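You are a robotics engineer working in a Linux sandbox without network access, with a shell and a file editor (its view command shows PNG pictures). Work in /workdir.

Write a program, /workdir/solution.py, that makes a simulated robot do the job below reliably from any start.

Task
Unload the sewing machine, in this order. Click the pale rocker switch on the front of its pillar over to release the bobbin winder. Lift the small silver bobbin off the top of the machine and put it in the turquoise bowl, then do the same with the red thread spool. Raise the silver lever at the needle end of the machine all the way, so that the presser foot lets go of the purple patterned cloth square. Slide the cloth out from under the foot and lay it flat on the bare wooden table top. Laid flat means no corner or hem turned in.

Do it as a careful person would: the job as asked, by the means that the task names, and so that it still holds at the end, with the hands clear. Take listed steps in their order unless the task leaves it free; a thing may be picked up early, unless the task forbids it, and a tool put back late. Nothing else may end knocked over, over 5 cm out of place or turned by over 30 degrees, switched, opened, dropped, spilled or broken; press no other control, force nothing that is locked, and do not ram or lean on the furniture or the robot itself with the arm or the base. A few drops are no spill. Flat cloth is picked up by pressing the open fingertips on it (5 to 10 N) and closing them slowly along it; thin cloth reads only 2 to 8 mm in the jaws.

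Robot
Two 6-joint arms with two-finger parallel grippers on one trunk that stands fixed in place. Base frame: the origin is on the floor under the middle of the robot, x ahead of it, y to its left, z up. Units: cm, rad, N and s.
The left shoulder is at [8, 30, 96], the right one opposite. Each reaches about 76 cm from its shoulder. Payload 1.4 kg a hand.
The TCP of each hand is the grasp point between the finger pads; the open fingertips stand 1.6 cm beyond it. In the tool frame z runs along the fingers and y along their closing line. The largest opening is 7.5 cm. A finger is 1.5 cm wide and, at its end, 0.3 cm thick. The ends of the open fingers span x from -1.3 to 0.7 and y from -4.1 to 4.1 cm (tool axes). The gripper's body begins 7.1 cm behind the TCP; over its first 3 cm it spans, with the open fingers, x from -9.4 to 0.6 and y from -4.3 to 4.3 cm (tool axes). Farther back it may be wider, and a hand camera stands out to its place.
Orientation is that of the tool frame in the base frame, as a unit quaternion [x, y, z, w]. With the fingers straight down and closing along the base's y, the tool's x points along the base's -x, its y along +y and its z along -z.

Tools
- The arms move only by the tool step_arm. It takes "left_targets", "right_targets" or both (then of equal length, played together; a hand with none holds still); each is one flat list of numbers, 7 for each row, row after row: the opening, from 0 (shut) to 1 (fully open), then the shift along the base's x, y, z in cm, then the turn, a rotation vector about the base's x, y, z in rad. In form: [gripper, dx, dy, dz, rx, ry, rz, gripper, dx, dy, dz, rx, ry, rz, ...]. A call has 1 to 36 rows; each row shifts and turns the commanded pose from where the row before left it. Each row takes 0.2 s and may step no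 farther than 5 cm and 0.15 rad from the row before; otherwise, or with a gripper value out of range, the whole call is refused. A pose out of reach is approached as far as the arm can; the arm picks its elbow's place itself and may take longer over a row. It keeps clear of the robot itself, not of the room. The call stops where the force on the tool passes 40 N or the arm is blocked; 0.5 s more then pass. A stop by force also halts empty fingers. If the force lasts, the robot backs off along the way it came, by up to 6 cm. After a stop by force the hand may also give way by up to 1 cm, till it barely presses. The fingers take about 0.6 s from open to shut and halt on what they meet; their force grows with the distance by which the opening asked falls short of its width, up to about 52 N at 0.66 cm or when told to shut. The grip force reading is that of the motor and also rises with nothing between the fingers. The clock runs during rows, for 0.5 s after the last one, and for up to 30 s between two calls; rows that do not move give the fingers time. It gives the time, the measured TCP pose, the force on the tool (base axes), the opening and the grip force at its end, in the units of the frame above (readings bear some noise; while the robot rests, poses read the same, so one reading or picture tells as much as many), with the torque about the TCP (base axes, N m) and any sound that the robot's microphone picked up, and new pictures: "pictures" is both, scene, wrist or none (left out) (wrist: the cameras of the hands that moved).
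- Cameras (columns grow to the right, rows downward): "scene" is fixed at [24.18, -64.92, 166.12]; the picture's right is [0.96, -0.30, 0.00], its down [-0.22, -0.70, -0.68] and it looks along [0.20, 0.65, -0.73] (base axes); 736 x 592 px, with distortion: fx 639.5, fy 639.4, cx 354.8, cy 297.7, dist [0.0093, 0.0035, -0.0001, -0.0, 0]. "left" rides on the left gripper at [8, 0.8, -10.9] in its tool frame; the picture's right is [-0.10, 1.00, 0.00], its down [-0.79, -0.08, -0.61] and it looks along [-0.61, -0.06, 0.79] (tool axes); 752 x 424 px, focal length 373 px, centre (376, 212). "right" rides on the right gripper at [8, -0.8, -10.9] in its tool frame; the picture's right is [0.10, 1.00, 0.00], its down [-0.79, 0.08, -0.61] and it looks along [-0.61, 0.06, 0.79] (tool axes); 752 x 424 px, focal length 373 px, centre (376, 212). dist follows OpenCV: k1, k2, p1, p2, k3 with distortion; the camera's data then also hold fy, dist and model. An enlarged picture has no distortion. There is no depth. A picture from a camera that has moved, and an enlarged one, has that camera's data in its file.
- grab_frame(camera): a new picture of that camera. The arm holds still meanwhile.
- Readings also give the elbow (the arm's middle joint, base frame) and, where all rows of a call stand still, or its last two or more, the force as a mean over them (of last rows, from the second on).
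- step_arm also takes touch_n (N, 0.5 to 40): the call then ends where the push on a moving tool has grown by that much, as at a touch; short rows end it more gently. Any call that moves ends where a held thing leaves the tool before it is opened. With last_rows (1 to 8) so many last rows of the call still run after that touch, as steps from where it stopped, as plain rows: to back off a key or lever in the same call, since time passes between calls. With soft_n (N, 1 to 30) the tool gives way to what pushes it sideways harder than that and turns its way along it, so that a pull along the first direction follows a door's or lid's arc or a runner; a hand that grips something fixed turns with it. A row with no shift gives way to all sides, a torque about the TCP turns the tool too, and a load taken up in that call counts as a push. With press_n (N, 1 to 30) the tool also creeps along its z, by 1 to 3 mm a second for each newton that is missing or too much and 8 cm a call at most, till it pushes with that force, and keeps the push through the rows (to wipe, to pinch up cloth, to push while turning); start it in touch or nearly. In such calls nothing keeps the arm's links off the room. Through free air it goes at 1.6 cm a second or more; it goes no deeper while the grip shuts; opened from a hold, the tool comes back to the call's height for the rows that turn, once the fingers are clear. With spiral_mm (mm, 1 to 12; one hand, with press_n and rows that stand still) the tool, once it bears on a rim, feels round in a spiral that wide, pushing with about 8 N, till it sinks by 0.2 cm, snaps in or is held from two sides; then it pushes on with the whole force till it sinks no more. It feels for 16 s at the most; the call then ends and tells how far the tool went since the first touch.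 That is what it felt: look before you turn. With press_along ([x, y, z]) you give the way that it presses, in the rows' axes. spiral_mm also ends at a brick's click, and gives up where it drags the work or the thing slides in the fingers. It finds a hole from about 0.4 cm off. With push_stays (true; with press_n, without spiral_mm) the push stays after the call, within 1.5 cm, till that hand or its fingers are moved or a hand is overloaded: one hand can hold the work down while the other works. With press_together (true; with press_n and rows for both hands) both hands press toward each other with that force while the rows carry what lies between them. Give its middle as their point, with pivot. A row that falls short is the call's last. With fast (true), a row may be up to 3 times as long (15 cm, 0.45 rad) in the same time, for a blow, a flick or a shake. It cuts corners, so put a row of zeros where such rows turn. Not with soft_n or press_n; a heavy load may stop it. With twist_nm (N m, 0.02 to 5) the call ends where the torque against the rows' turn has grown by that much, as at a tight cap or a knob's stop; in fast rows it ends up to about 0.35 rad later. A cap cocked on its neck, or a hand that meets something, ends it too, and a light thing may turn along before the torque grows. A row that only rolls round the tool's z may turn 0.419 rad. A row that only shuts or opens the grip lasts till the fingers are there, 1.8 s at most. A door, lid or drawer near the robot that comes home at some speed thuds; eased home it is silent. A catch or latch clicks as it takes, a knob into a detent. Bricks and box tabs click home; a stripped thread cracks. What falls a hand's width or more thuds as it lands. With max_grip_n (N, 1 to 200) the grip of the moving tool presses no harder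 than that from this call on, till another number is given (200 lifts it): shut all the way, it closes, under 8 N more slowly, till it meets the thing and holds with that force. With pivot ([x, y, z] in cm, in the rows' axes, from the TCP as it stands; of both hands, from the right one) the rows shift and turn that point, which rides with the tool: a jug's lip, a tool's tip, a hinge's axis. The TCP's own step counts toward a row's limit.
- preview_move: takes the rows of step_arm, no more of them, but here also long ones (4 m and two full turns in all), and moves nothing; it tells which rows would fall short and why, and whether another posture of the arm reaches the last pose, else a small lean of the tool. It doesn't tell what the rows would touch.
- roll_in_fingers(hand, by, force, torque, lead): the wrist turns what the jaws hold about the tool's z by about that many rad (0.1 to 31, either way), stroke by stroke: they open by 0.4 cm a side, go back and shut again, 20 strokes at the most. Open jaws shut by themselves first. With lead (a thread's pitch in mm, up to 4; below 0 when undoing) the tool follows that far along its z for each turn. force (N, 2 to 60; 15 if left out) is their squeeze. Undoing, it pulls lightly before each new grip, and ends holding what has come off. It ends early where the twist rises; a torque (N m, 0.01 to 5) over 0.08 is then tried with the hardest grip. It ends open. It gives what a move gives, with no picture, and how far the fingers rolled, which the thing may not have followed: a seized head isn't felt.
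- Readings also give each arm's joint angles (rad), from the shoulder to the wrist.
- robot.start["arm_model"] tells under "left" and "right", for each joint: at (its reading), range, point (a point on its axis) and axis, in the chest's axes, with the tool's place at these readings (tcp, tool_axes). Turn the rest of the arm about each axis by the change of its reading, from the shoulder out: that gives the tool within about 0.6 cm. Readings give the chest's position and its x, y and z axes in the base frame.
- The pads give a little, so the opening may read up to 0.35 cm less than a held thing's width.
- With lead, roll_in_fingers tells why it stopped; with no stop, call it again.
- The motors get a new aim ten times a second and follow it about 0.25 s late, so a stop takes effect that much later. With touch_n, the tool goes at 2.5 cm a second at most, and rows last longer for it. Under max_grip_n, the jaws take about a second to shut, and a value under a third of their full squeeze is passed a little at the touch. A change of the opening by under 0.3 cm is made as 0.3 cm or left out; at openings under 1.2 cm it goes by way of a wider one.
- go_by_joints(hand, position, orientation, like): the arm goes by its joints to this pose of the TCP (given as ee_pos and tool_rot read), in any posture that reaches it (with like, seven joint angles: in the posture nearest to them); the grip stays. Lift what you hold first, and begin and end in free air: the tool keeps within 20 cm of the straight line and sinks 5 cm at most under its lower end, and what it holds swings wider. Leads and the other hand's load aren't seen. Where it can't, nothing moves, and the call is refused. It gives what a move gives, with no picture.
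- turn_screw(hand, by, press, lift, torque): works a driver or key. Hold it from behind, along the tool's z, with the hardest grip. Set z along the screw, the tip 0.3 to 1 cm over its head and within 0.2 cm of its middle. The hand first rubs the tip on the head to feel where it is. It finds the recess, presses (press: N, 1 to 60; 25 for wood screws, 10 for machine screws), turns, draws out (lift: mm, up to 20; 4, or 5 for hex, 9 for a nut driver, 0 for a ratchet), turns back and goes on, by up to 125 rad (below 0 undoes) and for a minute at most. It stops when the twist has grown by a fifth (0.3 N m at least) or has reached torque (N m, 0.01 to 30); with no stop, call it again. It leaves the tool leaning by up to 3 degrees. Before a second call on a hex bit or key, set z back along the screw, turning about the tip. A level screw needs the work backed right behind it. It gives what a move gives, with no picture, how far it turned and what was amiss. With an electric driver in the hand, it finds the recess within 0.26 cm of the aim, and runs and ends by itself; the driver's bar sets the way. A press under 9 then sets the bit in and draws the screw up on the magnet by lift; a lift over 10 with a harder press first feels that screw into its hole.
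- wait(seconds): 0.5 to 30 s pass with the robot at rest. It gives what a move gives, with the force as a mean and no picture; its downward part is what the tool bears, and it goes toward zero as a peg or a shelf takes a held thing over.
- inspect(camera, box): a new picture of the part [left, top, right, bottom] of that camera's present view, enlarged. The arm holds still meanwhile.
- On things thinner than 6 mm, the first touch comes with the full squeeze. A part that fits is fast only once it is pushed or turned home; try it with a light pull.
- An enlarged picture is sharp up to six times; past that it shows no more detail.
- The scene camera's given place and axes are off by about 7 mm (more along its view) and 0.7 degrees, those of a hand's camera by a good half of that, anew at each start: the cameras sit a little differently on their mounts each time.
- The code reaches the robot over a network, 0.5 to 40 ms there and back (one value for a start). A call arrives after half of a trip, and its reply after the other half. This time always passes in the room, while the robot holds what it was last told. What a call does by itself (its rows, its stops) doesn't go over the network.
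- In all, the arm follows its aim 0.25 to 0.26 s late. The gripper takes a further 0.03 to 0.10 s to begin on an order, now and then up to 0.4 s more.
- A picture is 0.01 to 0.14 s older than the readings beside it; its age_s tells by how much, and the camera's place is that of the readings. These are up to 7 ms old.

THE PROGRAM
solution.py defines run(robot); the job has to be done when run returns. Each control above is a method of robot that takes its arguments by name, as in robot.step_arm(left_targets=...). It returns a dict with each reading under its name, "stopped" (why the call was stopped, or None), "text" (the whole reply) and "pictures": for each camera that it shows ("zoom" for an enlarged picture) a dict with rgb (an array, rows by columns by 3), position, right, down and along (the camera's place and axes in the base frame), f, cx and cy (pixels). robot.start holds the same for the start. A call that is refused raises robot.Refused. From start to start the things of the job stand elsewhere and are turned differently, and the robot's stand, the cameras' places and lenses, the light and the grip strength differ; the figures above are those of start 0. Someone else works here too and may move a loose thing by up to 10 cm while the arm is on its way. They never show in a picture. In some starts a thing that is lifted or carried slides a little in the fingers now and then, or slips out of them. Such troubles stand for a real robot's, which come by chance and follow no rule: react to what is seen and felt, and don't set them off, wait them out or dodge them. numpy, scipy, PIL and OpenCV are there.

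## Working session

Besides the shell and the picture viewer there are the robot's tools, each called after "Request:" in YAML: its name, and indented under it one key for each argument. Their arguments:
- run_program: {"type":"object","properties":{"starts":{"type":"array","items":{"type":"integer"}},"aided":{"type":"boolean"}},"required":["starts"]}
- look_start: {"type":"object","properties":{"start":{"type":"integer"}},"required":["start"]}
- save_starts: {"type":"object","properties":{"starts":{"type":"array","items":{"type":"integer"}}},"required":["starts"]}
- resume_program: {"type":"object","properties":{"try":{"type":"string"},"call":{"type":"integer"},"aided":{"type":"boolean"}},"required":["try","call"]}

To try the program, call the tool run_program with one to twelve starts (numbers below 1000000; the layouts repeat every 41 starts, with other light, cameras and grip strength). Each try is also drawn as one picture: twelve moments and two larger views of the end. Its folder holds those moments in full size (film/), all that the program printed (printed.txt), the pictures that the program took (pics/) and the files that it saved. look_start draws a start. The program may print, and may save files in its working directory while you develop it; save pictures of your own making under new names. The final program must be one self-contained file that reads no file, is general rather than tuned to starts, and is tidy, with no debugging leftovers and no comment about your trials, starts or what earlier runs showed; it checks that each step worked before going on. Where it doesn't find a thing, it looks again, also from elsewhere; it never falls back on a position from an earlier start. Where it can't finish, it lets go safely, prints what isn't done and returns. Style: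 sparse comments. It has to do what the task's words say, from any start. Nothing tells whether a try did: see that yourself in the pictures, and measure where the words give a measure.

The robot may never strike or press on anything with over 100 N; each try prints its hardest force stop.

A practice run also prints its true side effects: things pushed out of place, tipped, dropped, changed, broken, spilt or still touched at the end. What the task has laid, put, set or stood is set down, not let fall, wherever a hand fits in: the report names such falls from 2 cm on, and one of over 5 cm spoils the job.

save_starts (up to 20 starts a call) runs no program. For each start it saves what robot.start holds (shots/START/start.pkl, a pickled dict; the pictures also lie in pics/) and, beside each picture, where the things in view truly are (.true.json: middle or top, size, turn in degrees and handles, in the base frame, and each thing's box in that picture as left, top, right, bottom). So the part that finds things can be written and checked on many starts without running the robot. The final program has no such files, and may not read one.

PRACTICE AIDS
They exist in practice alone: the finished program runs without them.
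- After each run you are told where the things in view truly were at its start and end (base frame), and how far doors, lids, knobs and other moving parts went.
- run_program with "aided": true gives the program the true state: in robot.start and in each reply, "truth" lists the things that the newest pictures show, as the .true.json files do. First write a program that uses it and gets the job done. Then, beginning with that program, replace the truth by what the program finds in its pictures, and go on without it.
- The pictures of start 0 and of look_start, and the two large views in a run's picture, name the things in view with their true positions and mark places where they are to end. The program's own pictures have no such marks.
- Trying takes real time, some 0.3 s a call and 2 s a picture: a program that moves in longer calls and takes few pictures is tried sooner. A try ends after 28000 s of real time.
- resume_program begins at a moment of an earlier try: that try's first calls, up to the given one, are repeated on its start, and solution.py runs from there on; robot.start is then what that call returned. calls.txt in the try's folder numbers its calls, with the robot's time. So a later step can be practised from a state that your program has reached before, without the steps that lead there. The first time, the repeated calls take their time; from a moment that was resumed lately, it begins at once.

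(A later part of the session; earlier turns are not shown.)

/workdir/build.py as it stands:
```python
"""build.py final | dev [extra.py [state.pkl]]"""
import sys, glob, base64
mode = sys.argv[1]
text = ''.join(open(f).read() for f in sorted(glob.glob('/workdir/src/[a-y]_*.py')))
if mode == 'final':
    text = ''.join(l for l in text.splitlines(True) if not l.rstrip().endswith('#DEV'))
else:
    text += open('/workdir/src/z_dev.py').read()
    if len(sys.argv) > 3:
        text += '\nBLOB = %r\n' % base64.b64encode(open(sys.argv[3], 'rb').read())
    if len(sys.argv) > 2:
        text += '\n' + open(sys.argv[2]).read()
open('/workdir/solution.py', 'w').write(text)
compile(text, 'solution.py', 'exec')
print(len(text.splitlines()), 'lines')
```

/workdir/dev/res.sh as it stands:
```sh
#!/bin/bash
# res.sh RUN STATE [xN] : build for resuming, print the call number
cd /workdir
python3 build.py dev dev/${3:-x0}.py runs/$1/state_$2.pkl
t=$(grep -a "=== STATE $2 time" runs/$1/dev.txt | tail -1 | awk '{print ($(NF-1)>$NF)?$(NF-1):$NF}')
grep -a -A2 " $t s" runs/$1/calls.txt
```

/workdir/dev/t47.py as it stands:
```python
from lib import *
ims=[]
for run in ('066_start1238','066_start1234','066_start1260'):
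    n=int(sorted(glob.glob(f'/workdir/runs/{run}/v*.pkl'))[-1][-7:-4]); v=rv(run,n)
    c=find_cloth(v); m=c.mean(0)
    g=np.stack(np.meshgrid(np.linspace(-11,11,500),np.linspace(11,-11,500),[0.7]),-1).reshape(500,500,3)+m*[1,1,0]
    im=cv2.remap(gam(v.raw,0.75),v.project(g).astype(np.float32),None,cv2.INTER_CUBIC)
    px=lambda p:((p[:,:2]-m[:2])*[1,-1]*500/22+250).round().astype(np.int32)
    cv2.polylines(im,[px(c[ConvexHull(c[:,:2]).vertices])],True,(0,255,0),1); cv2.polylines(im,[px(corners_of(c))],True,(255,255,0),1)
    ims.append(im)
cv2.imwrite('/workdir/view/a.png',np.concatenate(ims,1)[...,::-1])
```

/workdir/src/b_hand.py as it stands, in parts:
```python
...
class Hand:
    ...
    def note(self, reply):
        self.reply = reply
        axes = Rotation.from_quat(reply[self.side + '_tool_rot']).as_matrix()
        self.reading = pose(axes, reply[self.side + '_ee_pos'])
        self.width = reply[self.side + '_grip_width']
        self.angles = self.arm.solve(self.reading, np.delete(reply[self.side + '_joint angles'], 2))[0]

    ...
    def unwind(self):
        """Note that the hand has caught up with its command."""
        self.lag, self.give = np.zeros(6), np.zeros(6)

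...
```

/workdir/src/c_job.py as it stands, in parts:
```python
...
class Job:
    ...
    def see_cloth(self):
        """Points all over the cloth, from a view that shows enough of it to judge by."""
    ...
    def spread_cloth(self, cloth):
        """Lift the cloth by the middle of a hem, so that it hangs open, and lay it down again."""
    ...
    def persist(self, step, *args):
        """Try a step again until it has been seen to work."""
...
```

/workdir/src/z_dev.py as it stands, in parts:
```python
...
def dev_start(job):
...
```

Request:
run_program:
  starts: [1238,1275]

```text
start 1238: the program ran to its end; ended at 192 s after 137 calls; force stops 0; side effects: none; picture: runs/067_start1238/film.png
truly, at the start (base frame, cm): bobbin winder clutch middle [62.8, -7.9, 95.0], turned to 16.0 degrees (shut 0.0, open 16.0); bobbin middle [66.8, -6.0, 101.2], turned -135.0 degrees; turquoise bowl middle [51.1, -19.8, 78.5], turned 33.0 degrees; red thread spool middle [61.5, -0.7, 102.4], turned -135.0 degrees; presser foot lever middle [46.3, 16.2, 90.3], turned to 50.0 degrees (shut 0.0, open 50.0); unsewn pot holder middle [48.2, 10.3, 81.8], its own corners [[38.8, 10.7, 81.9], [47.7, 1.4, 81.8], [57.2, 9.9, 81.8], [48.4, 19.1, 81.8]], 100% lying open; mending table top [33.2, 29.0, 76.0], turned -45.0 degrees; iron heat dial middle [37.8, 42.8, 83.9], turned to 0.0 degrees (shut 0.0, open 270.0); iron middle [36.8, 43.8, 83.6], turned -45.0 degrees; presser foot middle [49.2, 12.5, 83.7], slid to 1.2 (shut 0.0, open 1.2); thread tension knob middle [45.7, 9.7, 94.5], turned to 0.0 degrees (shut 0.0, open 240.0); blue thread spool middle [63.6, -28.3, 78.2], turned -135.0 degrees; stitch length knob middle [62.4, -8.3, 89.0],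 turned to 0.0 degrees (shut 0.0, open 180.0); sewing machine middle [58.0, 2.8, 88.7], turned -45.0 degrees; thread drawer middle [62.5, -16.7, 62.8], slid to 0.0 (shut 0.0, open 32.8); sewing machine flywheel middle [70.4, -9.5, 96.5], turned to -0.0 degrees (shut 0.0, open 360.0)
truly, at the end (base frame, cm): bobbin winder clutch middle [62.8, -7.9, 95.1], turned to 0.0 degrees (shut 0.0, open 16.0); bobbin middle [53.0, -18.9, 77.4], turned -87.0 degrees; turquoise bowl middle [51.2, -19.7, 78.5], turned 32.0 degrees; red thread spool middle [51.0, -20.8, 78.1], turned -104.0 degrees; presser foot lever middle [45.8, 16.8, 92.0], turned to 0.0 degrees (shut 0.0, open 50.0); unsewn pot holder middle [30.4, 21.7, 76.4], its own corners [[22.2, 26.2, 77.0], [25.9, 14.7, 76.3], [38.3, 17.2, 76.4], [34.1, 29.3, 76.3]], 100% lying open; mending table top [33.2, 29.0, 76.0], turned -45.0 degrees; iron heat dial middle [37.8, 42.8, 83.9], turned to 0.0 degrees (shut 0.0, open 270.0); iron middle [36.8, 43.8, 83.6], turned -45.0 degrees; thread tension knob middle [45.7, 9.7, 94.5], turned to 0.0 degrees (shut 0.0, open 240.0); presser foot middle [49.2, 12.5, 84.9], slid to 0.0 (shut 0.0, open 1.2); iron cord middle [25.3, 66.9, 80.9]
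truly, parts that move: bobbin winder clutch turns from 0 (shut) to 16 (open) degrees: 16 at the start, -0 to 16 on the way, 0 at the end; presser foot lever turns from 0 (shut) to 50 (open) degrees: 50 at the start, -0 to 50 on the way, 0 at the end; iron heat dial turns from 0 (shut) to 270 (open) degrees: 0 at the start, 0 to 0 on the way, 0 at the end; presser foot slides from 0 (shut) to 12 (open) mm: 12 at the start, 0 to 12 on the way, 0 at the end; thread tension knob turns from 0 (shut) to 240 (open) degrees: 0 at the start, 0 to 0 on the way, 0 at the end; stitch length knob turns from 0 (shut) to 180 (open) degrees: 0 at the start, 0 to 0 on the way, 0 at the end; thread drawer slides from 0 (shut) to 328 (open) mm: 0 at the start, 0 to 0 on the way, 0 at the end; sewing machine flywheel turns from 0 (shut) to 360 (open) degrees: -0 at the start, -0 to -0 on the way, 0 at the end

start 1275: the program ran to its end; ended at 192 s after 132 calls; force stops 0; side effects: none; picture: runs/067_start1275/film.png
truly, at the start (base frame, cm): bobbin winder clutch middle [62.8, -15.0, 95.0], turned to 16.0 degrees (shut 0.0, open 16.0); bobbin middle [66.8, -13.1, 101.2], turned -135.0 degrees; turquoise bowl middle [49.3, -24.8, 78.5], turned -119.0 degrees; red thread spool middle [61.5, -7.8, 102.4], turned -135.0 degrees; presser foot lever middle [46.3, 9.1, 90.3], turned to 50.0 degrees (shut 0.0, open 50.0); unsewn pot holder middle [48.2, 3.2, 81.8], its own corners [[38.8, 3.6, 81.9], [47.7, -5.6, 81.8], [57.2, 2.8, 81.8], [48.4, 12.0, 81.8]], 100% lying open; mending table top [33.2, 21.9, 76.0], turned -45.0 degrees; iron heat dial middle [37.8, 35.7, 83.9], turned to 0.0 degrees (shut 0.0, open 270.0); iron middle [36.8, 36.8, 83.6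], turned -45.0 degrees; blue thread spool middle [63.6, -35.4, 78.2], turned -135.0 degrees; stitch length knob middle [62.4, -15.4, 89.0], turned to 0.0 degrees (shut 0.0, open 180.0); presser foot middle [49.2, 5.4, 83.7], slid to 1.2 (shut 0.0, open 1.2); iron cord middle [25.3, 59.9, 80.9]; thread tension knob middle [45.7, 2.6, 94.5], turned to 0.0 degrees (shut 0.0, open 240.0); sewing machine middle [58.0, -4.2, 88.7], turned -45.0 degrees; sewing machine flywheel middle [70.4, -16.6, 96.5], turned to -0.0 degrees (shut 0.0, open 360.0)
truly, at the end (base frame, cm): bobbin winder clutch middle [62.8, -15.0, 95.1], turned to 0.0 degrees (shut 0.0, open 16.0); bobbin middle [51.4, -24.8, 77.4], turned -86.0 degrees; turquoise bowl middle [49.5, -24.8, 78.5], turned -120.0 degrees; red thread spool middle [49.3, -25.3, 78.9], turned -131.0 degrees; presser foot lever middle [45.8, 9.7, 92.0], turned to 0.0 degrees (shut 0.0, open 50.0); unsewn pot holder middle [30.6, 16.2, 76.4], its own corners [[22.9, 20.7, 76.7], [26.0, 8.7, 76.3], [38.1, 11.4, 76.3], [35.0, 23.7, 76.3]], 100% lying open; mending table top [33.2, 21.9, 76.0], turned -45.0 degrees; iron heat dial middle [37.8, 35.7, 83.9], turned to 0.0 degrees (shut 0.0, open 270.0); iron middle [36.8, 36.8, 83.6], turned -45.0 degrees; iron cord middle [25.3, 59.9, 80.9]; thread tension knob middle [45.7, 2.6, 94.5], turned to 0.0 degrees (shut 0.0, open 240.0); presser foot middle [49.2, 5.4, 84.9], slid to 0.0 (shut 0.0, open 1.2)
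truly, parts that move: bobbin winder clutch turns from 0 (shut) to 16 (open) degrees: 16 at the start, -0 to 16 on the way, 0 at the end; presser foot lever turns from 0 (shut) to 50 (open) degrees: 50 at the start, -0 to 50 on the way, 0 at the end; iron heat dial turns from 0 (shut) to 270 (open) degrees: 0 at the start, 0 to 0 on the way, 0 at the end; stitch length knob turns from 0 (shut) to 180 (open) degrees: 0 at the start, 0 to 0 on the way, 0 at the end; presser foot slides from 0 (shut) to 12 (open) mm: 12 at the start, 0 to 12 on the way, 0 at the end; thread tension knob turns from 0 (shut) to 240 (open) degrees: 0 at the start, 0 to 0 on the way, 0 at the end; sewing machine flywheel turns from 0 (shut) to 360 (open) degrees: -0 at the start, -0 to -0 on the way, -0 at the end; thread drawer slides from 0 (shut) to 328 (open) mm: 0 at the start, 0 to 0 on the way, 0 at the end
```

```bash
cd /workdir && for d in runs/067_*; do echo == $d; cat $d/printed.txt; grep -a -E "TEXT|RETRY|BLOCKED|SLIPPED|WHOLE|FLAT" $d/dev.txt | cut -c1-250;  tail -12 $d/dev.txt | cut -c1-200; done; cd dev; sed -i "s/for run in (.*/for run in sys.argv[1:]:/; s/n=int(sorted(glob.glob(f'\/workdir\/runs\/{run}\/v\*.pkl'))\[-1\]\[-7:-4\])/n=int(sorted(glob.glob(f'\/workdir\/runs\/{run}\/v*.pkl'))[-1][-7:-4])/" t47.py; python3 t47.py 067_start1238 067_start1275
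```

```text
== runs/067_start1238
  WHOLE True
RETRY
  WHOLE True
  FLAT 11.694939183882203 0.9052817112621098 1.109242377074487
      err [-1.3  -0.01 -0.91] dq [-32.  -28.5  55.  -16.  -37.  -41.1] lag [-4. -6.  8. -7. -3. -4.] [1.09 1.65 1.06]
RETRY
  chose 0.06 [-45  85]
t190.4 l 7 d [-7.51  6.68  8.75] 28  -> [-41.49 -10.72  27.02] pitch 84 w 7.49 g 0.1 F [-0.   -0.99 -1.9 ] 
      err [-0.14  0.08 -0.52] dq [ -8.8   4.3  18.1 -10.4  -7.1 -18. ] lag [-4.  0.  7. -3. -3. -4.] [1.19 1.71 1.06]
  look v42 q 0.90 moved [ 0.1  -0.09  0.11] joints [-0.4  0.3 -0.1  0.9 -1.7 -0.3] at [-41.4  -10.89  27.12]
  WHOLE True
  CLOTH [[-41.7, -8.6, 0.7], [-31.4, -14.1, 0.7], [-24.4, -3.5, 0.7], [-35.6, 1.8, 0.7]] sides [12.13 11.69 12.68 12.34] spot [-37.55  -7.42   0.7 ]
  FLAT 11.694939183882203 0.9052817112621098 1.109242377074487
t192.2 l 6 d [6.11 9.9  3.09] 16  -> [-43.99   0.32  30.25] pitch 71 w 7.49 g 0.1 F [-1.2  -2.47 -2.6 ] 
      err [-0.12 -0.2  -0.4 ] dq [ 5.  -7.5 21.8 -8.9  6.4  8.9] lag [ 1. -2.  7. -7.  3.  4.] [1.18 1.36 1.06]
=== STATE 7 time 143.1 192.2
== runs/067_start1275
  WHOLE True
RETRY
  WHOLE True
  FLAT 12.170895287696673 0.9206524691428216 1.095490229971143
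      err [-1.47  0.14 -0.64] dq [-27.  -26.   44.6   4.6 -38.3 -23.5] lag [-3. -5.  7.  7. -3. -4.] [0.95 1.05 0.94]
RETRY
  chose 0.11 [-45  85]
t189.1 l 7 d [-7.3   6.72  8.61] 27  -> [-41.48 -10.66  26.2 ] pitch 84 w 7.5 g 0.1 F [-0.78 -0.92 -3.2 ] 
      err [-0.29  0.1  -0.25] dq [-11.1  -0.4  10.7   2.2  -7.5 -13.2] lag [-3. -3.  4.  7. -3. -4.] [1.03 1.09 0.94]
  look v41 q 0.93 moved [-0.04  0.04  0.07] joints [ 0.1  0.2 -0.1  2.1  1.7 -1.8] at [-41.55 -10.58  26.29]
  WHOLE True
  CLOTH [[-42.4, -7.2, 0.7], [-32.0, -13.4, 0.7], [-25.3, -2.9, 0.7], [-36.0, 3.2, 0.7]] sides [12.26 12.17 12.45 12.26] spot [-38.52  -6.03   0.7 ]
  FLAT 12.170895287696673 0.9206524691428216 1.095490229971143
t191.7 l 9 d [ 6.94 17.55  3.55] 19  -> [-48.87   5.92  29.74] pitch 69 w 7.5 g 0.0 F [ 0.64 -1.06 -2.1 ] 
      err [-0.44 -0.07 -0.1 ] dq [-3.9 -3.4  6.   8.9  7.  -4.9] lag [-3.  0. -1.  2.  3. -4.] [1.03 0.87 0.94]
=== STATE 7 time 143.2 191.7
```

View /workdir/view/a.png

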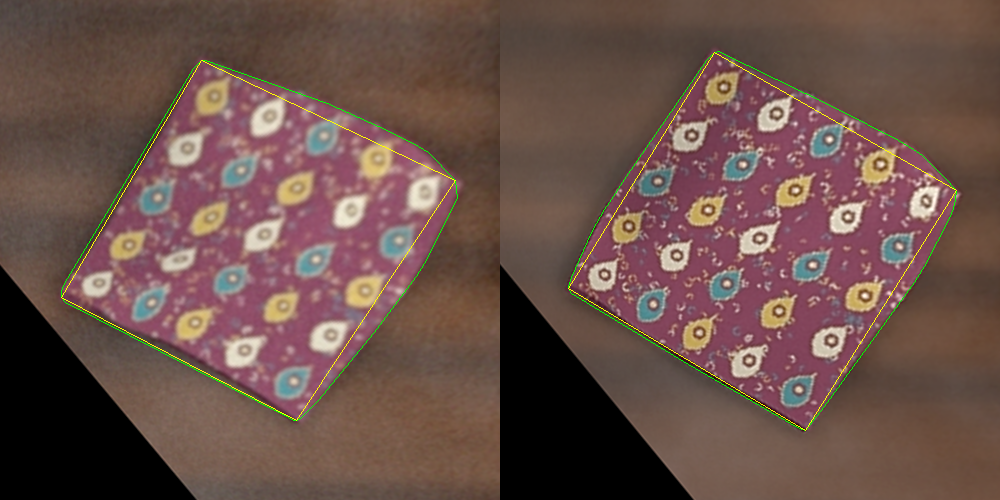

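```bash
cd /workdir && cat > dev/x21.py <<'E'
def run(robot):
    job = Job(robot)
    dev_start(job)
    hand = job.left
    hand.note(robot.start)
    hand.unwind()
    hand.shots = [0] * 4
    job.spread_cloth(job.see_cloth())
    try:
        job.persist(job.lay_cloth)
    except Unfinished as e:
        print(e)
E
bash dev/res.sh 067_start1238 7 x21; tail -2 runs/067_start1238/calls.txt
```

```text
1515 lines
137 192.2 s step_arm
136 190.4 s grab_frame
137 192.2 s step_arm
```

Request:
resume_program:
  try: "067_start1238"
  call: 137

```text
start 1238: the program ran to its end; ended at 244 s after 24 calls; force stops 0; side effects: none; picture: runs/068_start1238/film.png
truly, at the start (base frame, cm): bobbin winder clutch middle [62.8, -7.9, 95.0], turned to 16.0 degrees (shut 0.0, open 16.0); bobbin middle [66.8, -6.0, 101.2], turned -135.0 degrees; turquoise bowl middle [51.1, -19.8, 78.5], turned 33.0 degrees; red thread spool middle [61.5, -0.7, 102.4], turned -135.0 degrees; presser foot lever middle [46.3, 16.2, 90.3], turned to 50.0 degrees (shut 0.0, open 50.0); unsewn pot holder middle [48.2, 10.3, 81.8], its own corners [[38.8, 10.7, 81.9], [47.7, 1.4, 81.8], [57.2, 9.9, 81.8], [48.4, 19.1, 81.8]], 100% lying open; mending table top [33.2, 29.0, 76.0], turned -45.0 degrees; iron heat dial middle [37.8, 42.8, 83.9], turned to 0.0 degrees (shut 0.0, open 270.0); iron middle [36.8, 43.8, 83.6], turned -45.0 degrees; presser foot middle [49.2, 12.5, 83.7], slid to 1.2 (shut 0.0, open 1.2); thread tension knob middle [45.7, 9.7, 94.5], turned to 0.0 degrees (shut 0.0, open 240.0); blue thread spool middle [63.6, -28.3, 78.2], turned -135.0 degrees; stitch length knob middle [62.4, -8.3, 89.0], turned to 0.0 degrees (shut 0.0, open 180.0);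 sewing machine middle [58.0, 2.8, 88.7], turned -45.0 degrees; thread drawer middle [62.5, -16.7, 62.8], slid to 0.0 (shut 0.0, open 32.8); sewing machine flywheel middle [70.4, -9.5, 96.5], turned to -0.0 degrees (shut 0.0, open 360.0)
truly, at the end (base frame, cm): bobbin winder clutch middle [62.8, -7.9, 95.1], turned to 0.0 degrees (shut 0.0, open 16.0); bobbin middle [53.0, -18.9, 77.4], turned -87.0 degrees; turquoise bowl middle [51.2, -19.7, 78.5], turned 32.0 degrees; red thread spool middle [51.0, -20.8, 78.1], turned -104.0 degrees; presser foot lever middle [45.8, 16.8, 92.0], turned to 0.0 degrees (shut 0.0, open 50.0); unsewn pot holder middle [28.1, 19.6, 76.4], its own corners [[21.5, 25.7, 76.6], [22.0, 13.3, 76.4], [34.5, 13.7, 76.4], [34.1, 25.8, 76.3]], 100% lying open; mending table top [33.2, 29.0, 76.0], turned -45.0 degrees; iron heat dial middle [37.8, 42.8, 83.9], turned to 0.0 degrees (shut 0.0, open 270.0); iron middle [36.8, 43.8, 83.6], turned -45.0 degrees; thread tension knob middle [45.7, 9.7, 94.5], turned to 0.0 degrees (shut 0.0, open 240.0); presser foot middle [49.2, 12.5, 84.9], slid to 0.0 (shut 0.0, open 1.2); iron cord middle [25.3, 66.9, 80.9]
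truly, parts that move: bobbin winder clutch turns from 0 (shut) to 16 (open) degrees: 16 at the start, -0 to 16 on the way, 0 at the end; presser foot lever turns from 0 (shut) to 50 (open) degrees: 50 at the start, -0 to 50 on the way, 0 at the end; iron heat dial turns from 0 (shut) to 270 (open) degrees: 0 at the start, 0 to 0 on the way, 0 at the end; presser foot slides from 0 (shut) to 12 (open) mm: 12 at the start, 0 to 12 on the way, 0 at the end; thread tension knob turns from 0 (shut) to 240 (open) degrees: 0 at the start, 0 to 0 on the way, 0 at the end; stitch length knob turns from 0 (shut) to 180 (open) degrees: 0 at the start, 0 to 0 on the way, 0 at the end; thread drawer slides from 0 (shut) to 328 (open) mm: 0 at the start, 0 to 0 on the way, 0 at the end; sewing machine flywheel turns from 0 (shut) to 360 (open) degrees: -0 at the start, -0 to -0 on the way, 0 at the end
```

```bash
cd /workdir && d=runs/068_start1238; cat $d/printed.txt; grep -a -v "^      err" $d/dev.txt | cut -c1-210
```

```text
  chose 0.04 [-45  85]
t194.3 l 7 d [ -7.86 -11.45  -4.5 ] 17  -> [-41.26 -13.15  26.17] pitch 85 w 7.49 g 0.1 F [-0.78  0.92  2.3 ] 
  look v1 q 0.90 moved [-0.03  0.    0.03] joints [-0.4  0.3 -0.1  1.  -1.7 -0.3] at [-41.3  -13.15  26.19]
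  WHOLE True
  CLOTH [[-41.7, -8.6, 0.7], [-31.3, -14.2, 0.7], [-24.2, -4.0, 0.7], [-35.6, 1.7, 0.7]] sides [12.02 11.81 12.37 12.7 ] spot [-37.56  -7.45   0.7 ]
  HEMS [(array([-36.53, -11.4 ,   0.7 ]), array([-0.47, -0.88,  0.  ])), (array([-38.67,  -3.46,   0.7 ]), array([-0.86,  0.51,  0.  ])), (array([-27.78,  -9.08,   0.7 ]), array([ 0.82, -0.57,  0.  ])), (array(
t196.4 l 7 d [ 8.28 -3.9  -9.15] 27  -> [-33.14  -9.92  16.88] pitch 68 w 3.49 g 0.1 F [1.2  0.49 2.6 ] 
  chose 0.21 [ 0 70]
t201.2 l 21 d [ -1.67   2.76 -10.99] 93  -> [-35.95  -9.09   5.95] pitch 70 w 3.49 g 0.0 F [-0.64  1.49  2.  ] 
  look v3 q 0.42 moved [ 0.01 -0.    0.08] joints [-0.4  0.3 -0.1  1.  -1.8 -0.3] at [-35.97  -9.11   6.  ]
t202.7 l 4 d [ 0.05 -0.62 -2.96] 0  -> [-35.47  -9.54   3.01] pitch 70 w 3.49 g 0.0 F [-1.27  0.71  2.7 ] 
t203.8 l 3 d [ 0.41 -0.03  0.22] 1  -> [-35.43  -9.42   2.94] pitch 70 w 3.49 g 0.1 F [-0.21  0.5  -0.7 ] 
  look v4 q 0.36 moved [-0.01 -0.    0.02] joints [-0.4  0.3 -0.1  1.  -1.8 -0.3] at [-35.45  -9.43   2.95]
t205.1 l 3 d [-0.43  0.03 -1.18] 1  -> [-35.45  -9.47   2.05] pitch 70 w 3.49 g 0.1 F [-0.99 -1.7   2.1 ] 
t206.8 l 6 d [-1.92  0.95 -0.89] 4  -> [-35.54  -9.56   1.85] pitch 70 w 3.49 g 0.2 F [1.7  0.42 9.1 ] 
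t210.5 l 14 d [0. 0. 0.] 0 {'max_grip_n': 200} -> [-35.73  -9.81   1.81] pitch 70 w 0.35 g 57.7 F [-0.78 -0.49 10.1 ] 
t212.2 l 6 d [ 1.93 -0.96  0.86] 4  -> [-35.63  -9.77   1.92] pitch 70 w 0.35 g 58.0 F [-1.27 -0.28  3.6 ] 
=== STATE pinched time 0 212.2
t214.8 l 10 d [0.83 0.15 7.64] 2  -> [-35.51  -9.15   9.14] pitch 70 w 0.35 g 58.1 F [-0.   -0.28 -2.  ] 
t217.9 l 13 d [9.4  1.44 4.  ] 1  -> [-29.81  -1.35  13.3 ] pitch 71 w 0.35 g 58.1 F [-2.19 -2.9  -0.7 ] 
t222.0 l 18 d [-10.32  -3.14 -11.3 ] 0  -> [-34.62 -10.73   2.35] pitch 70 w 0.35 g 57.8 F [-0.21  0.92  1.2 ] 
t223.8 l 6 d [-1.3   0.73 -0.65] 3  -> [-35.12 -10.85   1.92] pitch 71 w 0.34 g 58.4 F [0.78 0.35 4.4 ] 
t232.3 l 14 d [0. 0. 0.] 0 {'max_grip_n': 200} -> [-34.77 -10.67   2.  ] pitch 70 w 6.48 g 0.1 F [ 0.71 -0.57  0.7 ] 
t234.0 l 6 d [ 1.32 -0.73  0.65] 3  -> [-34.77 -10.74   2.04] pitch 71 w 6.49 g 0.1 F [-0.49  1.34  0.2 ] 
t235.1 l 3 d [0. 0. 0.] 0  -> [-34.77 -10.74   2.04] pitch 71 w 6.49 g 0.1 F [ 0.    0.85 -0.2 ] 
t239.8 l 21 d [ 2.11 -0.67 15.27] 93  -> [-32.93  -9.8   17.15] pitch 68 w 6.5 g 0.0 F [-2.19  0.5  -1.4 ] 
  chose 0.06 [-45  85]
t241.8 l 7 d [-8.8   2.14  9.24] 27  -> [-40.73 -14.58  26.42] pitch 85 w 7.5 g 0.1 F [ 0.57  0.14 -1.9 ] 
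  look v5 q 0.94 moved [-0.01  0.02  0.  ] joints [-0.4  0.3 -0.1  1.  -1.8 -0.3] at [-40.75 -14.56  26.37]
  WHOLE True
  CLOTH [[-33.1, -17.8, 0.7], [-24.4, -8.8, 0.7], [-33.3, -0.9, 0.7], [-42.0, -9.8, 0.7]] sides [11.93 12.55 11.92 12.45] spot [-37.75  -9.51   0.7 ]
  FLAT 11.924019888032069 0.909420887502449 1.1073192473869815
t244.2 l 8 d [ 7.96 13.32  3.69] 16  -> [-44.16   0.23  30.04] pitch 72 w 7.5 g 0.0 F [-0.42 -2.12 -4.1 ] 
```

```bash
cd /workdir && python3 build.py final && cp solution.py dev/final_c.py && md5sum solution.py && awk 'length>120' solution.py | wc -l && grep -n -i -E "dlog|dev_|DEV|pickle|open\(" solution.py; diff dev/final_b.py solution.py; python3 - <<'E'
import random
random.seed(5)
for lay in (8,4,23,30,1,0,6,27,40,14,21,35): print(41*random.randrange(100,24000)+lay,end=', ')
E
```

```text
1334 lines
7209d663781f559734f3fee5b401571b  solution.py
0
736c736
<         """Go to where the camera has the point in plain view, ahead of the fingers."""
---
>         """Go to where the camera has the point in plain view, ahead of the fingers and past the trunk."""
738a739,742
> 
>         def past_trunk(target):
>             line = np.linspace((self.machine @ target @ self.mount)[:3, 3], apply(self.machine, point) - 9.5 * X)
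>             return min(TRUNK.distance(line).min(), 2.5) if self.slack(target) > 0 else -99
739a744,745
>         rooms = [past_trunk(*poses(*option)) for option in angles]
>         angles = [option for option, room in zip(angles, rooms) if room > max(rooms) - 0.7]
923a930
> OVER_TABLE = pose(facing(-25, 68), BARE_TABLE + [-1, -4, 17])
1191c1198
<         """Points all over the cloth, seen whole from above."""
---
>         """Points all over the cloth, from a view that shows enough of it to judge by."""
1205c1212
<             if view.shows_all_round(cloth) or on_machine(cloth):
---
>             if view.shows_all_round(cloth) or on_machine(cloth) or lies_flat(cloth):
1246c1253
<         hand.travel(shift(Z * 3 - hand.tool[:3, 2] * 3) @ hand.tool)
---
>         hand.travel(shift(Z * 3 - hand.tool[:3, 2] * 3) @ hand.tool, OVER_TABLE)
1275a1283
>         hand.travel(OVER_TABLE)
840959, 347274, 485791, 931714, 880066, 716188, 43056, 629664, 338700, 875979, 73780, 214834, 
```

Request:
run_program:
  starts: [840959,347274,485791,931714,880066,716188,43056,629664,338700,875979,73780,214834]

```text
start 840959: the program ran to its end; ended at 181 s after 128 calls; force stops 0; side effects: none; picture: runs/069_start840959/film.png
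truly, at the start (base frame, cm): bobbin winder clutch middle [62.8, -7.9, 95.0], turned to 16.0 degrees (shut 0.0, open 16.0); bobbin middle [66.8, -6.0, 101.2], turned -135.0 degrees; turquoise bowl middle [51.1, -19.8, 78.5], turned 33.0 degrees; red thread spool middle [61.5, -0.7, 102.4], turned -135.0 degrees; presser foot lever middle [46.3, 16.2, 90.3], turned to 50.0 degrees (shut 0.0, open 50.0); unsewn pot holder middle [48.2, 10.3, 81.8], its own corners [[38.8, 10.7, 81.9], [47.7, 1.4, 81.8], [57.2, 9.9, 81.8], [48.4, 19.1, 81.8]], 100% lying open; mending table top [33.2, 29.0, 76.0], turned -45.0 degrees; iron heat dial middle [37.8, 42.8, 83.9], turned to 0.0 degrees (shut 0.0, open 270.0); iron middle [36.8, 43.8, 83.6], turned -45.0 degrees; presser foot middle [49.2, 12.5, 83.7], slid to 1.2 (shut 0.0, open 1.2); thread tension knob middle [45.7, 9.7, 94.5], turned to 0.0 degrees (shut 0.0, open 240.0); blue thread spool middle [63.6, -28.3, 78.2], turned -135.0 degrees; stitch length knob middle [62.4, -8.3, 89.0], turned to 0.0 degrees (shut 0.0, open 180.0); sewing machine middle [58.0, 2.8, 88.7], turned -45.0 degrees; thread drawer middle [62.5, -16.7, 62.8], slid to 0.0 (shut 0.0, open 32.8); sewing machine flywheel middle [70.4, -9.5, 96.5], turned to -0.0 degrees (shut 0.0, open 360.0)
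truly, at the end (base frame, cm): bobbin winder clutch middle [62.8, -7.9, 95.1], turned to 0.0 degrees (shut 0.0, open 16.0); bobbin middle [53.0, -19.3, 77.4], turned -76.0 degrees; turquoise bowl middle [51.2, -19.8, 78.5], turned 32.0 degrees; red thread spool middle [51.0, -19.8, 78.9], turned -136.0 degrees; presser foot lever middle [45.8, 16.8, 92.0], turned to 0.0 degrees (shut 0.0, open 50.0); unsewn pot holder middle [30.6, 22.3, 76.4], its own corners [[23.6, 28.0, 76.3], [24.9, 15.6, 76.3], [37.4, 16.6, 76.3], [36.1, 29.0, 76.3]], 100% lying open; mending table top [33.2, 29.0, 76.0], turned -45.0 degrees; iron heat dial middle [37.8, 42.8, 83.9], turned to 0.0 degrees (shut 0.0, open 270.0); iron middle [36.8, 43.8, 83.6], turned -45.0 degrees; thread tension knob middle [45.7, 9.7, 94.5], turned to 0.0 degrees (shut 0.0, open 240.0); presser foot middle [49.2, 12.5, 84.9], slid to 0.0 (shut 0.0, open 1.2); iron cord middle [25.3, 66.9, 80.9]
truly, parts that move: bobbin winder clutch turns from 0 (shut) to 16 (open) degrees: 16 at the start, -0 to 16 on the way, 0 at the end; presser foot lever turns from 0 (shut) to 50 (open) degrees: 50 at the start, -0 to 50 on the way, 0 at the end; iron heat dial turns from 0 (shut) to 270 (open) degrees: 0 at the start, 0 to 0 on the way, 0 at the end; presser foot slides from 0 (shut) to 12 (open) mm: 12 at the start, 0 to 12 on the way, 0 at the end; thread tension knob turns from 0 (shut) to 240 (open) degrees: 0 at the start, 0 to 0 on the way, 0 at the end; stitch length knob turns from 0 (shut) to 180 (open) degrees: 0 at the start, 0 to 0 on the way, 0 at the end; thread drawer slides from 0 (shut) to 328 (open) mm: 0 at the start, 0 to 0 on the way, 0 at the end; sewing machine flywheel turns from 0 (shut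) to 360 (open) degrees: -0 at the start, -0 to -0 on the way, 0 at the end

start 347274: the program ran to its end; ended at 193 s after 124 calls; force stops 0; side effects: none; picture: runs/069_start347274/film.png
truly, at the start (base frame, cm): bobbin winder clutch middle [62.8, -15.0, 95.0], turned to 16.0 degrees (shut 0.0, open 16.0); bobbin middle [66.8, -13.1, 101.2], turned -135.0 degrees; turquoise bowl middle [49.3, -24.8, 78.5], turned -119.0 degrees; red thread spool middle [61.5, -7.8, 102.4], turned -135.0 degrees; presser foot lever middle [46.3, 9.1, 90.3], turned to 50.0 degrees (shut 0.0, open 50.0); unsewn pot holder middle [48.2, 3.2, 81.8], its own corners [[38.8, 3.6, 81.9], [47.7, -5.6, 81.8], [57.2, 2.8, 81.8], [48.4, 12.0, 81.8]], 100% lying open; mending table top [33.2, 21.9, 76.0], turned -45.0 degrees; iron heat dial middle [37.8, 35.7, 83.9], turned to 0.0 degrees (shut 0.0, open 270.0); iron middle [36.8, 36.8, 83.6], turned -45.0 degrees; blue thread spool middle [63.6, -35.4, 78.2], turned -135.0 degrees; stitch length knob middle [62.4, -15.4, 89.0], turned to 0.0 degrees (shut 0.0, open 180.0); iron cord middle [25.3, 59.9, 80.9]; presser foot middle [49.2, 5.4, 83.7], slid to 1.2 (shut 0.0, open 1.2); thread tension knob middle [45.7, 2.6, 94.5], turned to 0.0 degrees (shut 0.0, open 240.0); sewing machine middle [58.0, -4.2, 88.7], turned -45.0 degrees; sewing machine flywheel middle [70.4, -16.6, 96.5], turned to -0.0 degrees (shut 0.0, open 360.0)
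truly, at the end (base frame, cm): bobbin winder clutch middle [62.8, -15.0, 95.1], turned to 0.0 degrees (shut 0.0, open 16.0); bobbin middle [51.2, -24.7, 77.4], turned -87.0 degrees; turquoise bowl middle [49.3, -24.8, 78.5], turned -119.0 degrees; red thread spool middle [48.9, -25.0, 78.8], turned -131.0 degrees; presser foot lever middle [45.8, 9.7, 92.0], turned to 0.0 degrees (shut 0.0, open 50.0); unsewn pot holder middle [30.8, 15.4, 76.4], its own corners [[24.1, 21.3, 76.8], [24.9, 9.0, 76.3], [37.3, 9.2, 76.3], [36.5, 21.9, 76.3]], 100% lying open; mending table top [33.2, 21.9, 76.0], turned -45.0 degrees; iron heat dial middle [37.8, 35.7, 83.9], turned to 0.0 degrees (shut 0.0, open 270.0); iron middle [36.8, 36.8, 83.6], turned -45.0 degrees; iron cord middle [25.3, 59.9, 80.9]; thread tension knob middle [45.7, 2.6, 94.5], turned to 0.0 degrees (shut 0.0, open 240.0); presser foot middle [49.2, 5.4, 84.9], slid to 0.0 (shut 0.0, open 1.2)
truly, parts that move: bobbin winder clutch turns from 0 (shut) to 16 (open) degrees: 16 at the start, -0 to 16 on the way, 0 at the end; presser foot lever turns from 0 (shut) to 50 (open) degrees: 50 at the start, -0 to 50 on the way, 0 at the end; iron heat dial turns from 0 (shut) to 270 (open) degrees: 0 at the start, 0 to 0 on the way, 0 at the end; stitch length knob turns from 0 (shut) to 180 (open) degrees: 0 at the start, 0 to 0 on the way, 0 at the end; presser foot slides from 0 (shut) to 12 (open) mm: 12 at the start, 0 to 12 on the way, 0 at the end; thread tension knob turns from 0 (shut) to 240 (open) degrees: 0 at the start, 0 to 0 on the way, 0 at the end; sewing machine flywheel turns from 0 (shut) to 360 (open) degrees: -0 at the start, -0 to -0 on the way, -0 at the end; thread drawer slides from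 0 (shut) to 328 (open) mm: 0 at the start, 0 to 0 on the way, 0 at the end

start 485791: the program ran to its end; ended at 199 s after 130 calls; force stops 0; side effects: none; picture: runs/069_start485791/film.png
truly, at the start (base frame, cm): bobbin winder clutch middle [58.8, -30.0, 95.0], turned to 16.0 degrees (shut 0.0, open 16.0); bobbin middle [63.0, -31.5, 101.2], turned -180.0 degrees; turquoise bowl middle [44.0, -27.6, 78.5], turned -78.0 degrees; red thread spool middle [63.0, -24.0, 102.4], turned -180.0 degrees; presser foot lever middle [64.2, -1.3, 90.3], turned to 50.0 degrees (shut 0.0, open 50.0); unsewn pot holder middle [61.4, -6.8, 81.8], its own corners [[55.0, 0.1, 81.9], [54.7, -12.7, 81.8], [67.4, -13.5, 81.8], [67.7, -0.7, 81.8]], 100% lying open; mending table top [64.0, 17.0, 76.0], turned -90.0 degrees; stitch length knob middle [58.2, -30.0, 89.0], turned to 0.0 degrees (shut 0.0, open 180.0); blue thread spool middle [45.0, -45.0, 78.2], turned -180.0 degrees; sewing machine flywheel middle [63.0, -36.5, 96.5], turned to -0.0 degrees (shut 0.0, open 360.0); sewing machine middle [63.0, -19.0, 88.7], turned -90.0 degrees; thread drawer middle [52.4, -36.0, 62.8], slid to 0.0 (shut 0.0, open 32.8); thread tension knob middle [59.2, -5.5, 94.5], turned to 0.0 degrees (shut 0.0, open 240.0); presser foot middle [63.6, -6.0, 83.7], slid to 1.2 (shut 0.0, open 1.2); creased tea towel middle [55.0, 62.7, 77.5], its own corners [[42.0, 80.8, 77.5], [42.0, 47.2, 77.5], [66.2, 45.5, 77.5], [66.3, 79.1, 77.5]], 100% lying open; table ironing board middle [55.0, 63.0, 76.7], turned -90.0 degrees
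truly, at the end (base frame, cm): bobbin winder clutch middle [58.8, -30.0, 95.1], turned to 0.0 degrees (shut 0.0, open 16.0); bobbin middle [46.0, -27.2, 77.4], turned -82.0 degrees; turquoise bowl middle [44.2, -27.4, 78.5], turned -75.0 degrees; red thread spool middle [44.0, -27.8, 78.9], turned -138.0 degrees; presser foot lever middle [64.2, -0.5, 92.0], turned to 0.0 degrees (shut 0.0, open 50.0); unsewn pot holder middle [57.2, 13.3, 76.4], its own corners [[55.0, 21.8, 76.9], [48.7, 11.2, 76.3], [59.4, 4.7, 76.3], [65.6, 15.6, 76.3]], 100% lying open; mending table top [64.0, 17.0, 76.0], turned -90.0 degrees; blue thread spool middle [45.0, -45.0, 78.2], turned -180.0 degrees; sewing machine crank middle [63.0, -43.0, 91.2], turned to 0.0 degrees (shut 0.0, open 360.0); sewing machine flywheel middle [63.0, -36.5, 96.5], turned to 0.0 degrees (shut 0.0, open 360.0); stitch length knob middle [58.2, -30.0, 89.0], turned to 0.0 degrees (shut 0.0, open 180.0)
truly, parts that move: bobbin winder clutch turns from 0 (shut) to 16 (open) degrees: 16 at the start, -0 to 16 on the way, 0 at the end; presser foot lever turns from 0 (shut) to 50 (open) degrees: 50 at the start, -0 to 50 on the way, 0 at the end; stitch length knob turns from 0 (shut) to 180 (open) degrees: 0 at the start, 0 to 0 on the way, 0 at the end; sewing machine flywheel turns from 0 (shut) to 360 (open) degrees: -0 at the start, -0 to -0 on the way, 0 at the end; thread drawer slides from 0 (shut) to 328 (open) mm: 0 at the start, 0 to 0 on the way, 0 at the end; thread tension knob turns from 0 (shut) to 240 (open) degrees: 0 at the start, 0 to 0 on the way, 0 at the end; presser foot slides from 0 (shut) to 12 (open) mm: 12 at the start, 0 to 12 on the way, 0 at the end; button drawer slides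 from 0 (shut) to 328 (open) mm: 0 at the start, 0 to 0 on the way, 0 at the end

start 931714: the program ran to its end; ended at 189 s after 129 calls; force stops 0; side effects: none; picture: runs/069_start931714/film.png
truly, at the start (base frame, cm): bobbin winder clutch middle [48.8, -50.0, 95.0], turned to 16.0 degrees (shut 0.0, open 16.0); bobbin middle [53.0, -51.5, 101.2], turned -180.0 degrees; turquoise bowl middle [32.2, -49.4, 78.5], turned -97.0 degrees; red thread spool middle [53.0, -44.0, 102.4], turned -180.0 degrees; presser foot lever middle [54.2, -21.3, 90.3], turned to 50.0 degrees (shut 0.0, open 50.0); unsewn pot holder middle [51.4, -26.8, 81.8], its own corners [[45.0, -19.9, 81.9], [44.7, -32.7, 81.8], [57.4, -33.5, 81.8], [57.7, -20.7, 81.8]], 100% lying open; mending table top [54.0, -3.0, 76.0], turned -90.0 degrees; creased tea towel middle [45.0, 42.7, 77.5], its own corners [[32.0, 60.8, 77.5], [32.0, 27.2, 77.5], [56.2, 25.5, 77.5], [56.3, 59.1, 77.5]], 100% lying open; table ironing board middle [45.0, 43.0, 76.7], turned -90.0 degrees; blue thread spool middle [35.0, -65.0, 78.2], turned -180.0 degrees; stitch length knob middle [48.2, -50.0, 89.0], turned to 0.0 degrees (shut 0.0, open 180.0); thread drawer middle [42.4, -56.0, 62.8], slid to 0.0 (shut 0.0, open 32.8); iron cord middle [75.2, 29.4, 80.9]; sewing machine flywheel middle [53.0, -56.5, 96.5], turned to -0.0 degrees (shut 0.0, open 360.0); iron heat dial middle [67.0, 3.5, 83.9], turned to 0.0 degrees (shut 0.0, open 270.0); iron middle [67.0, 5.0, 83.6], turned -90.0 degrees
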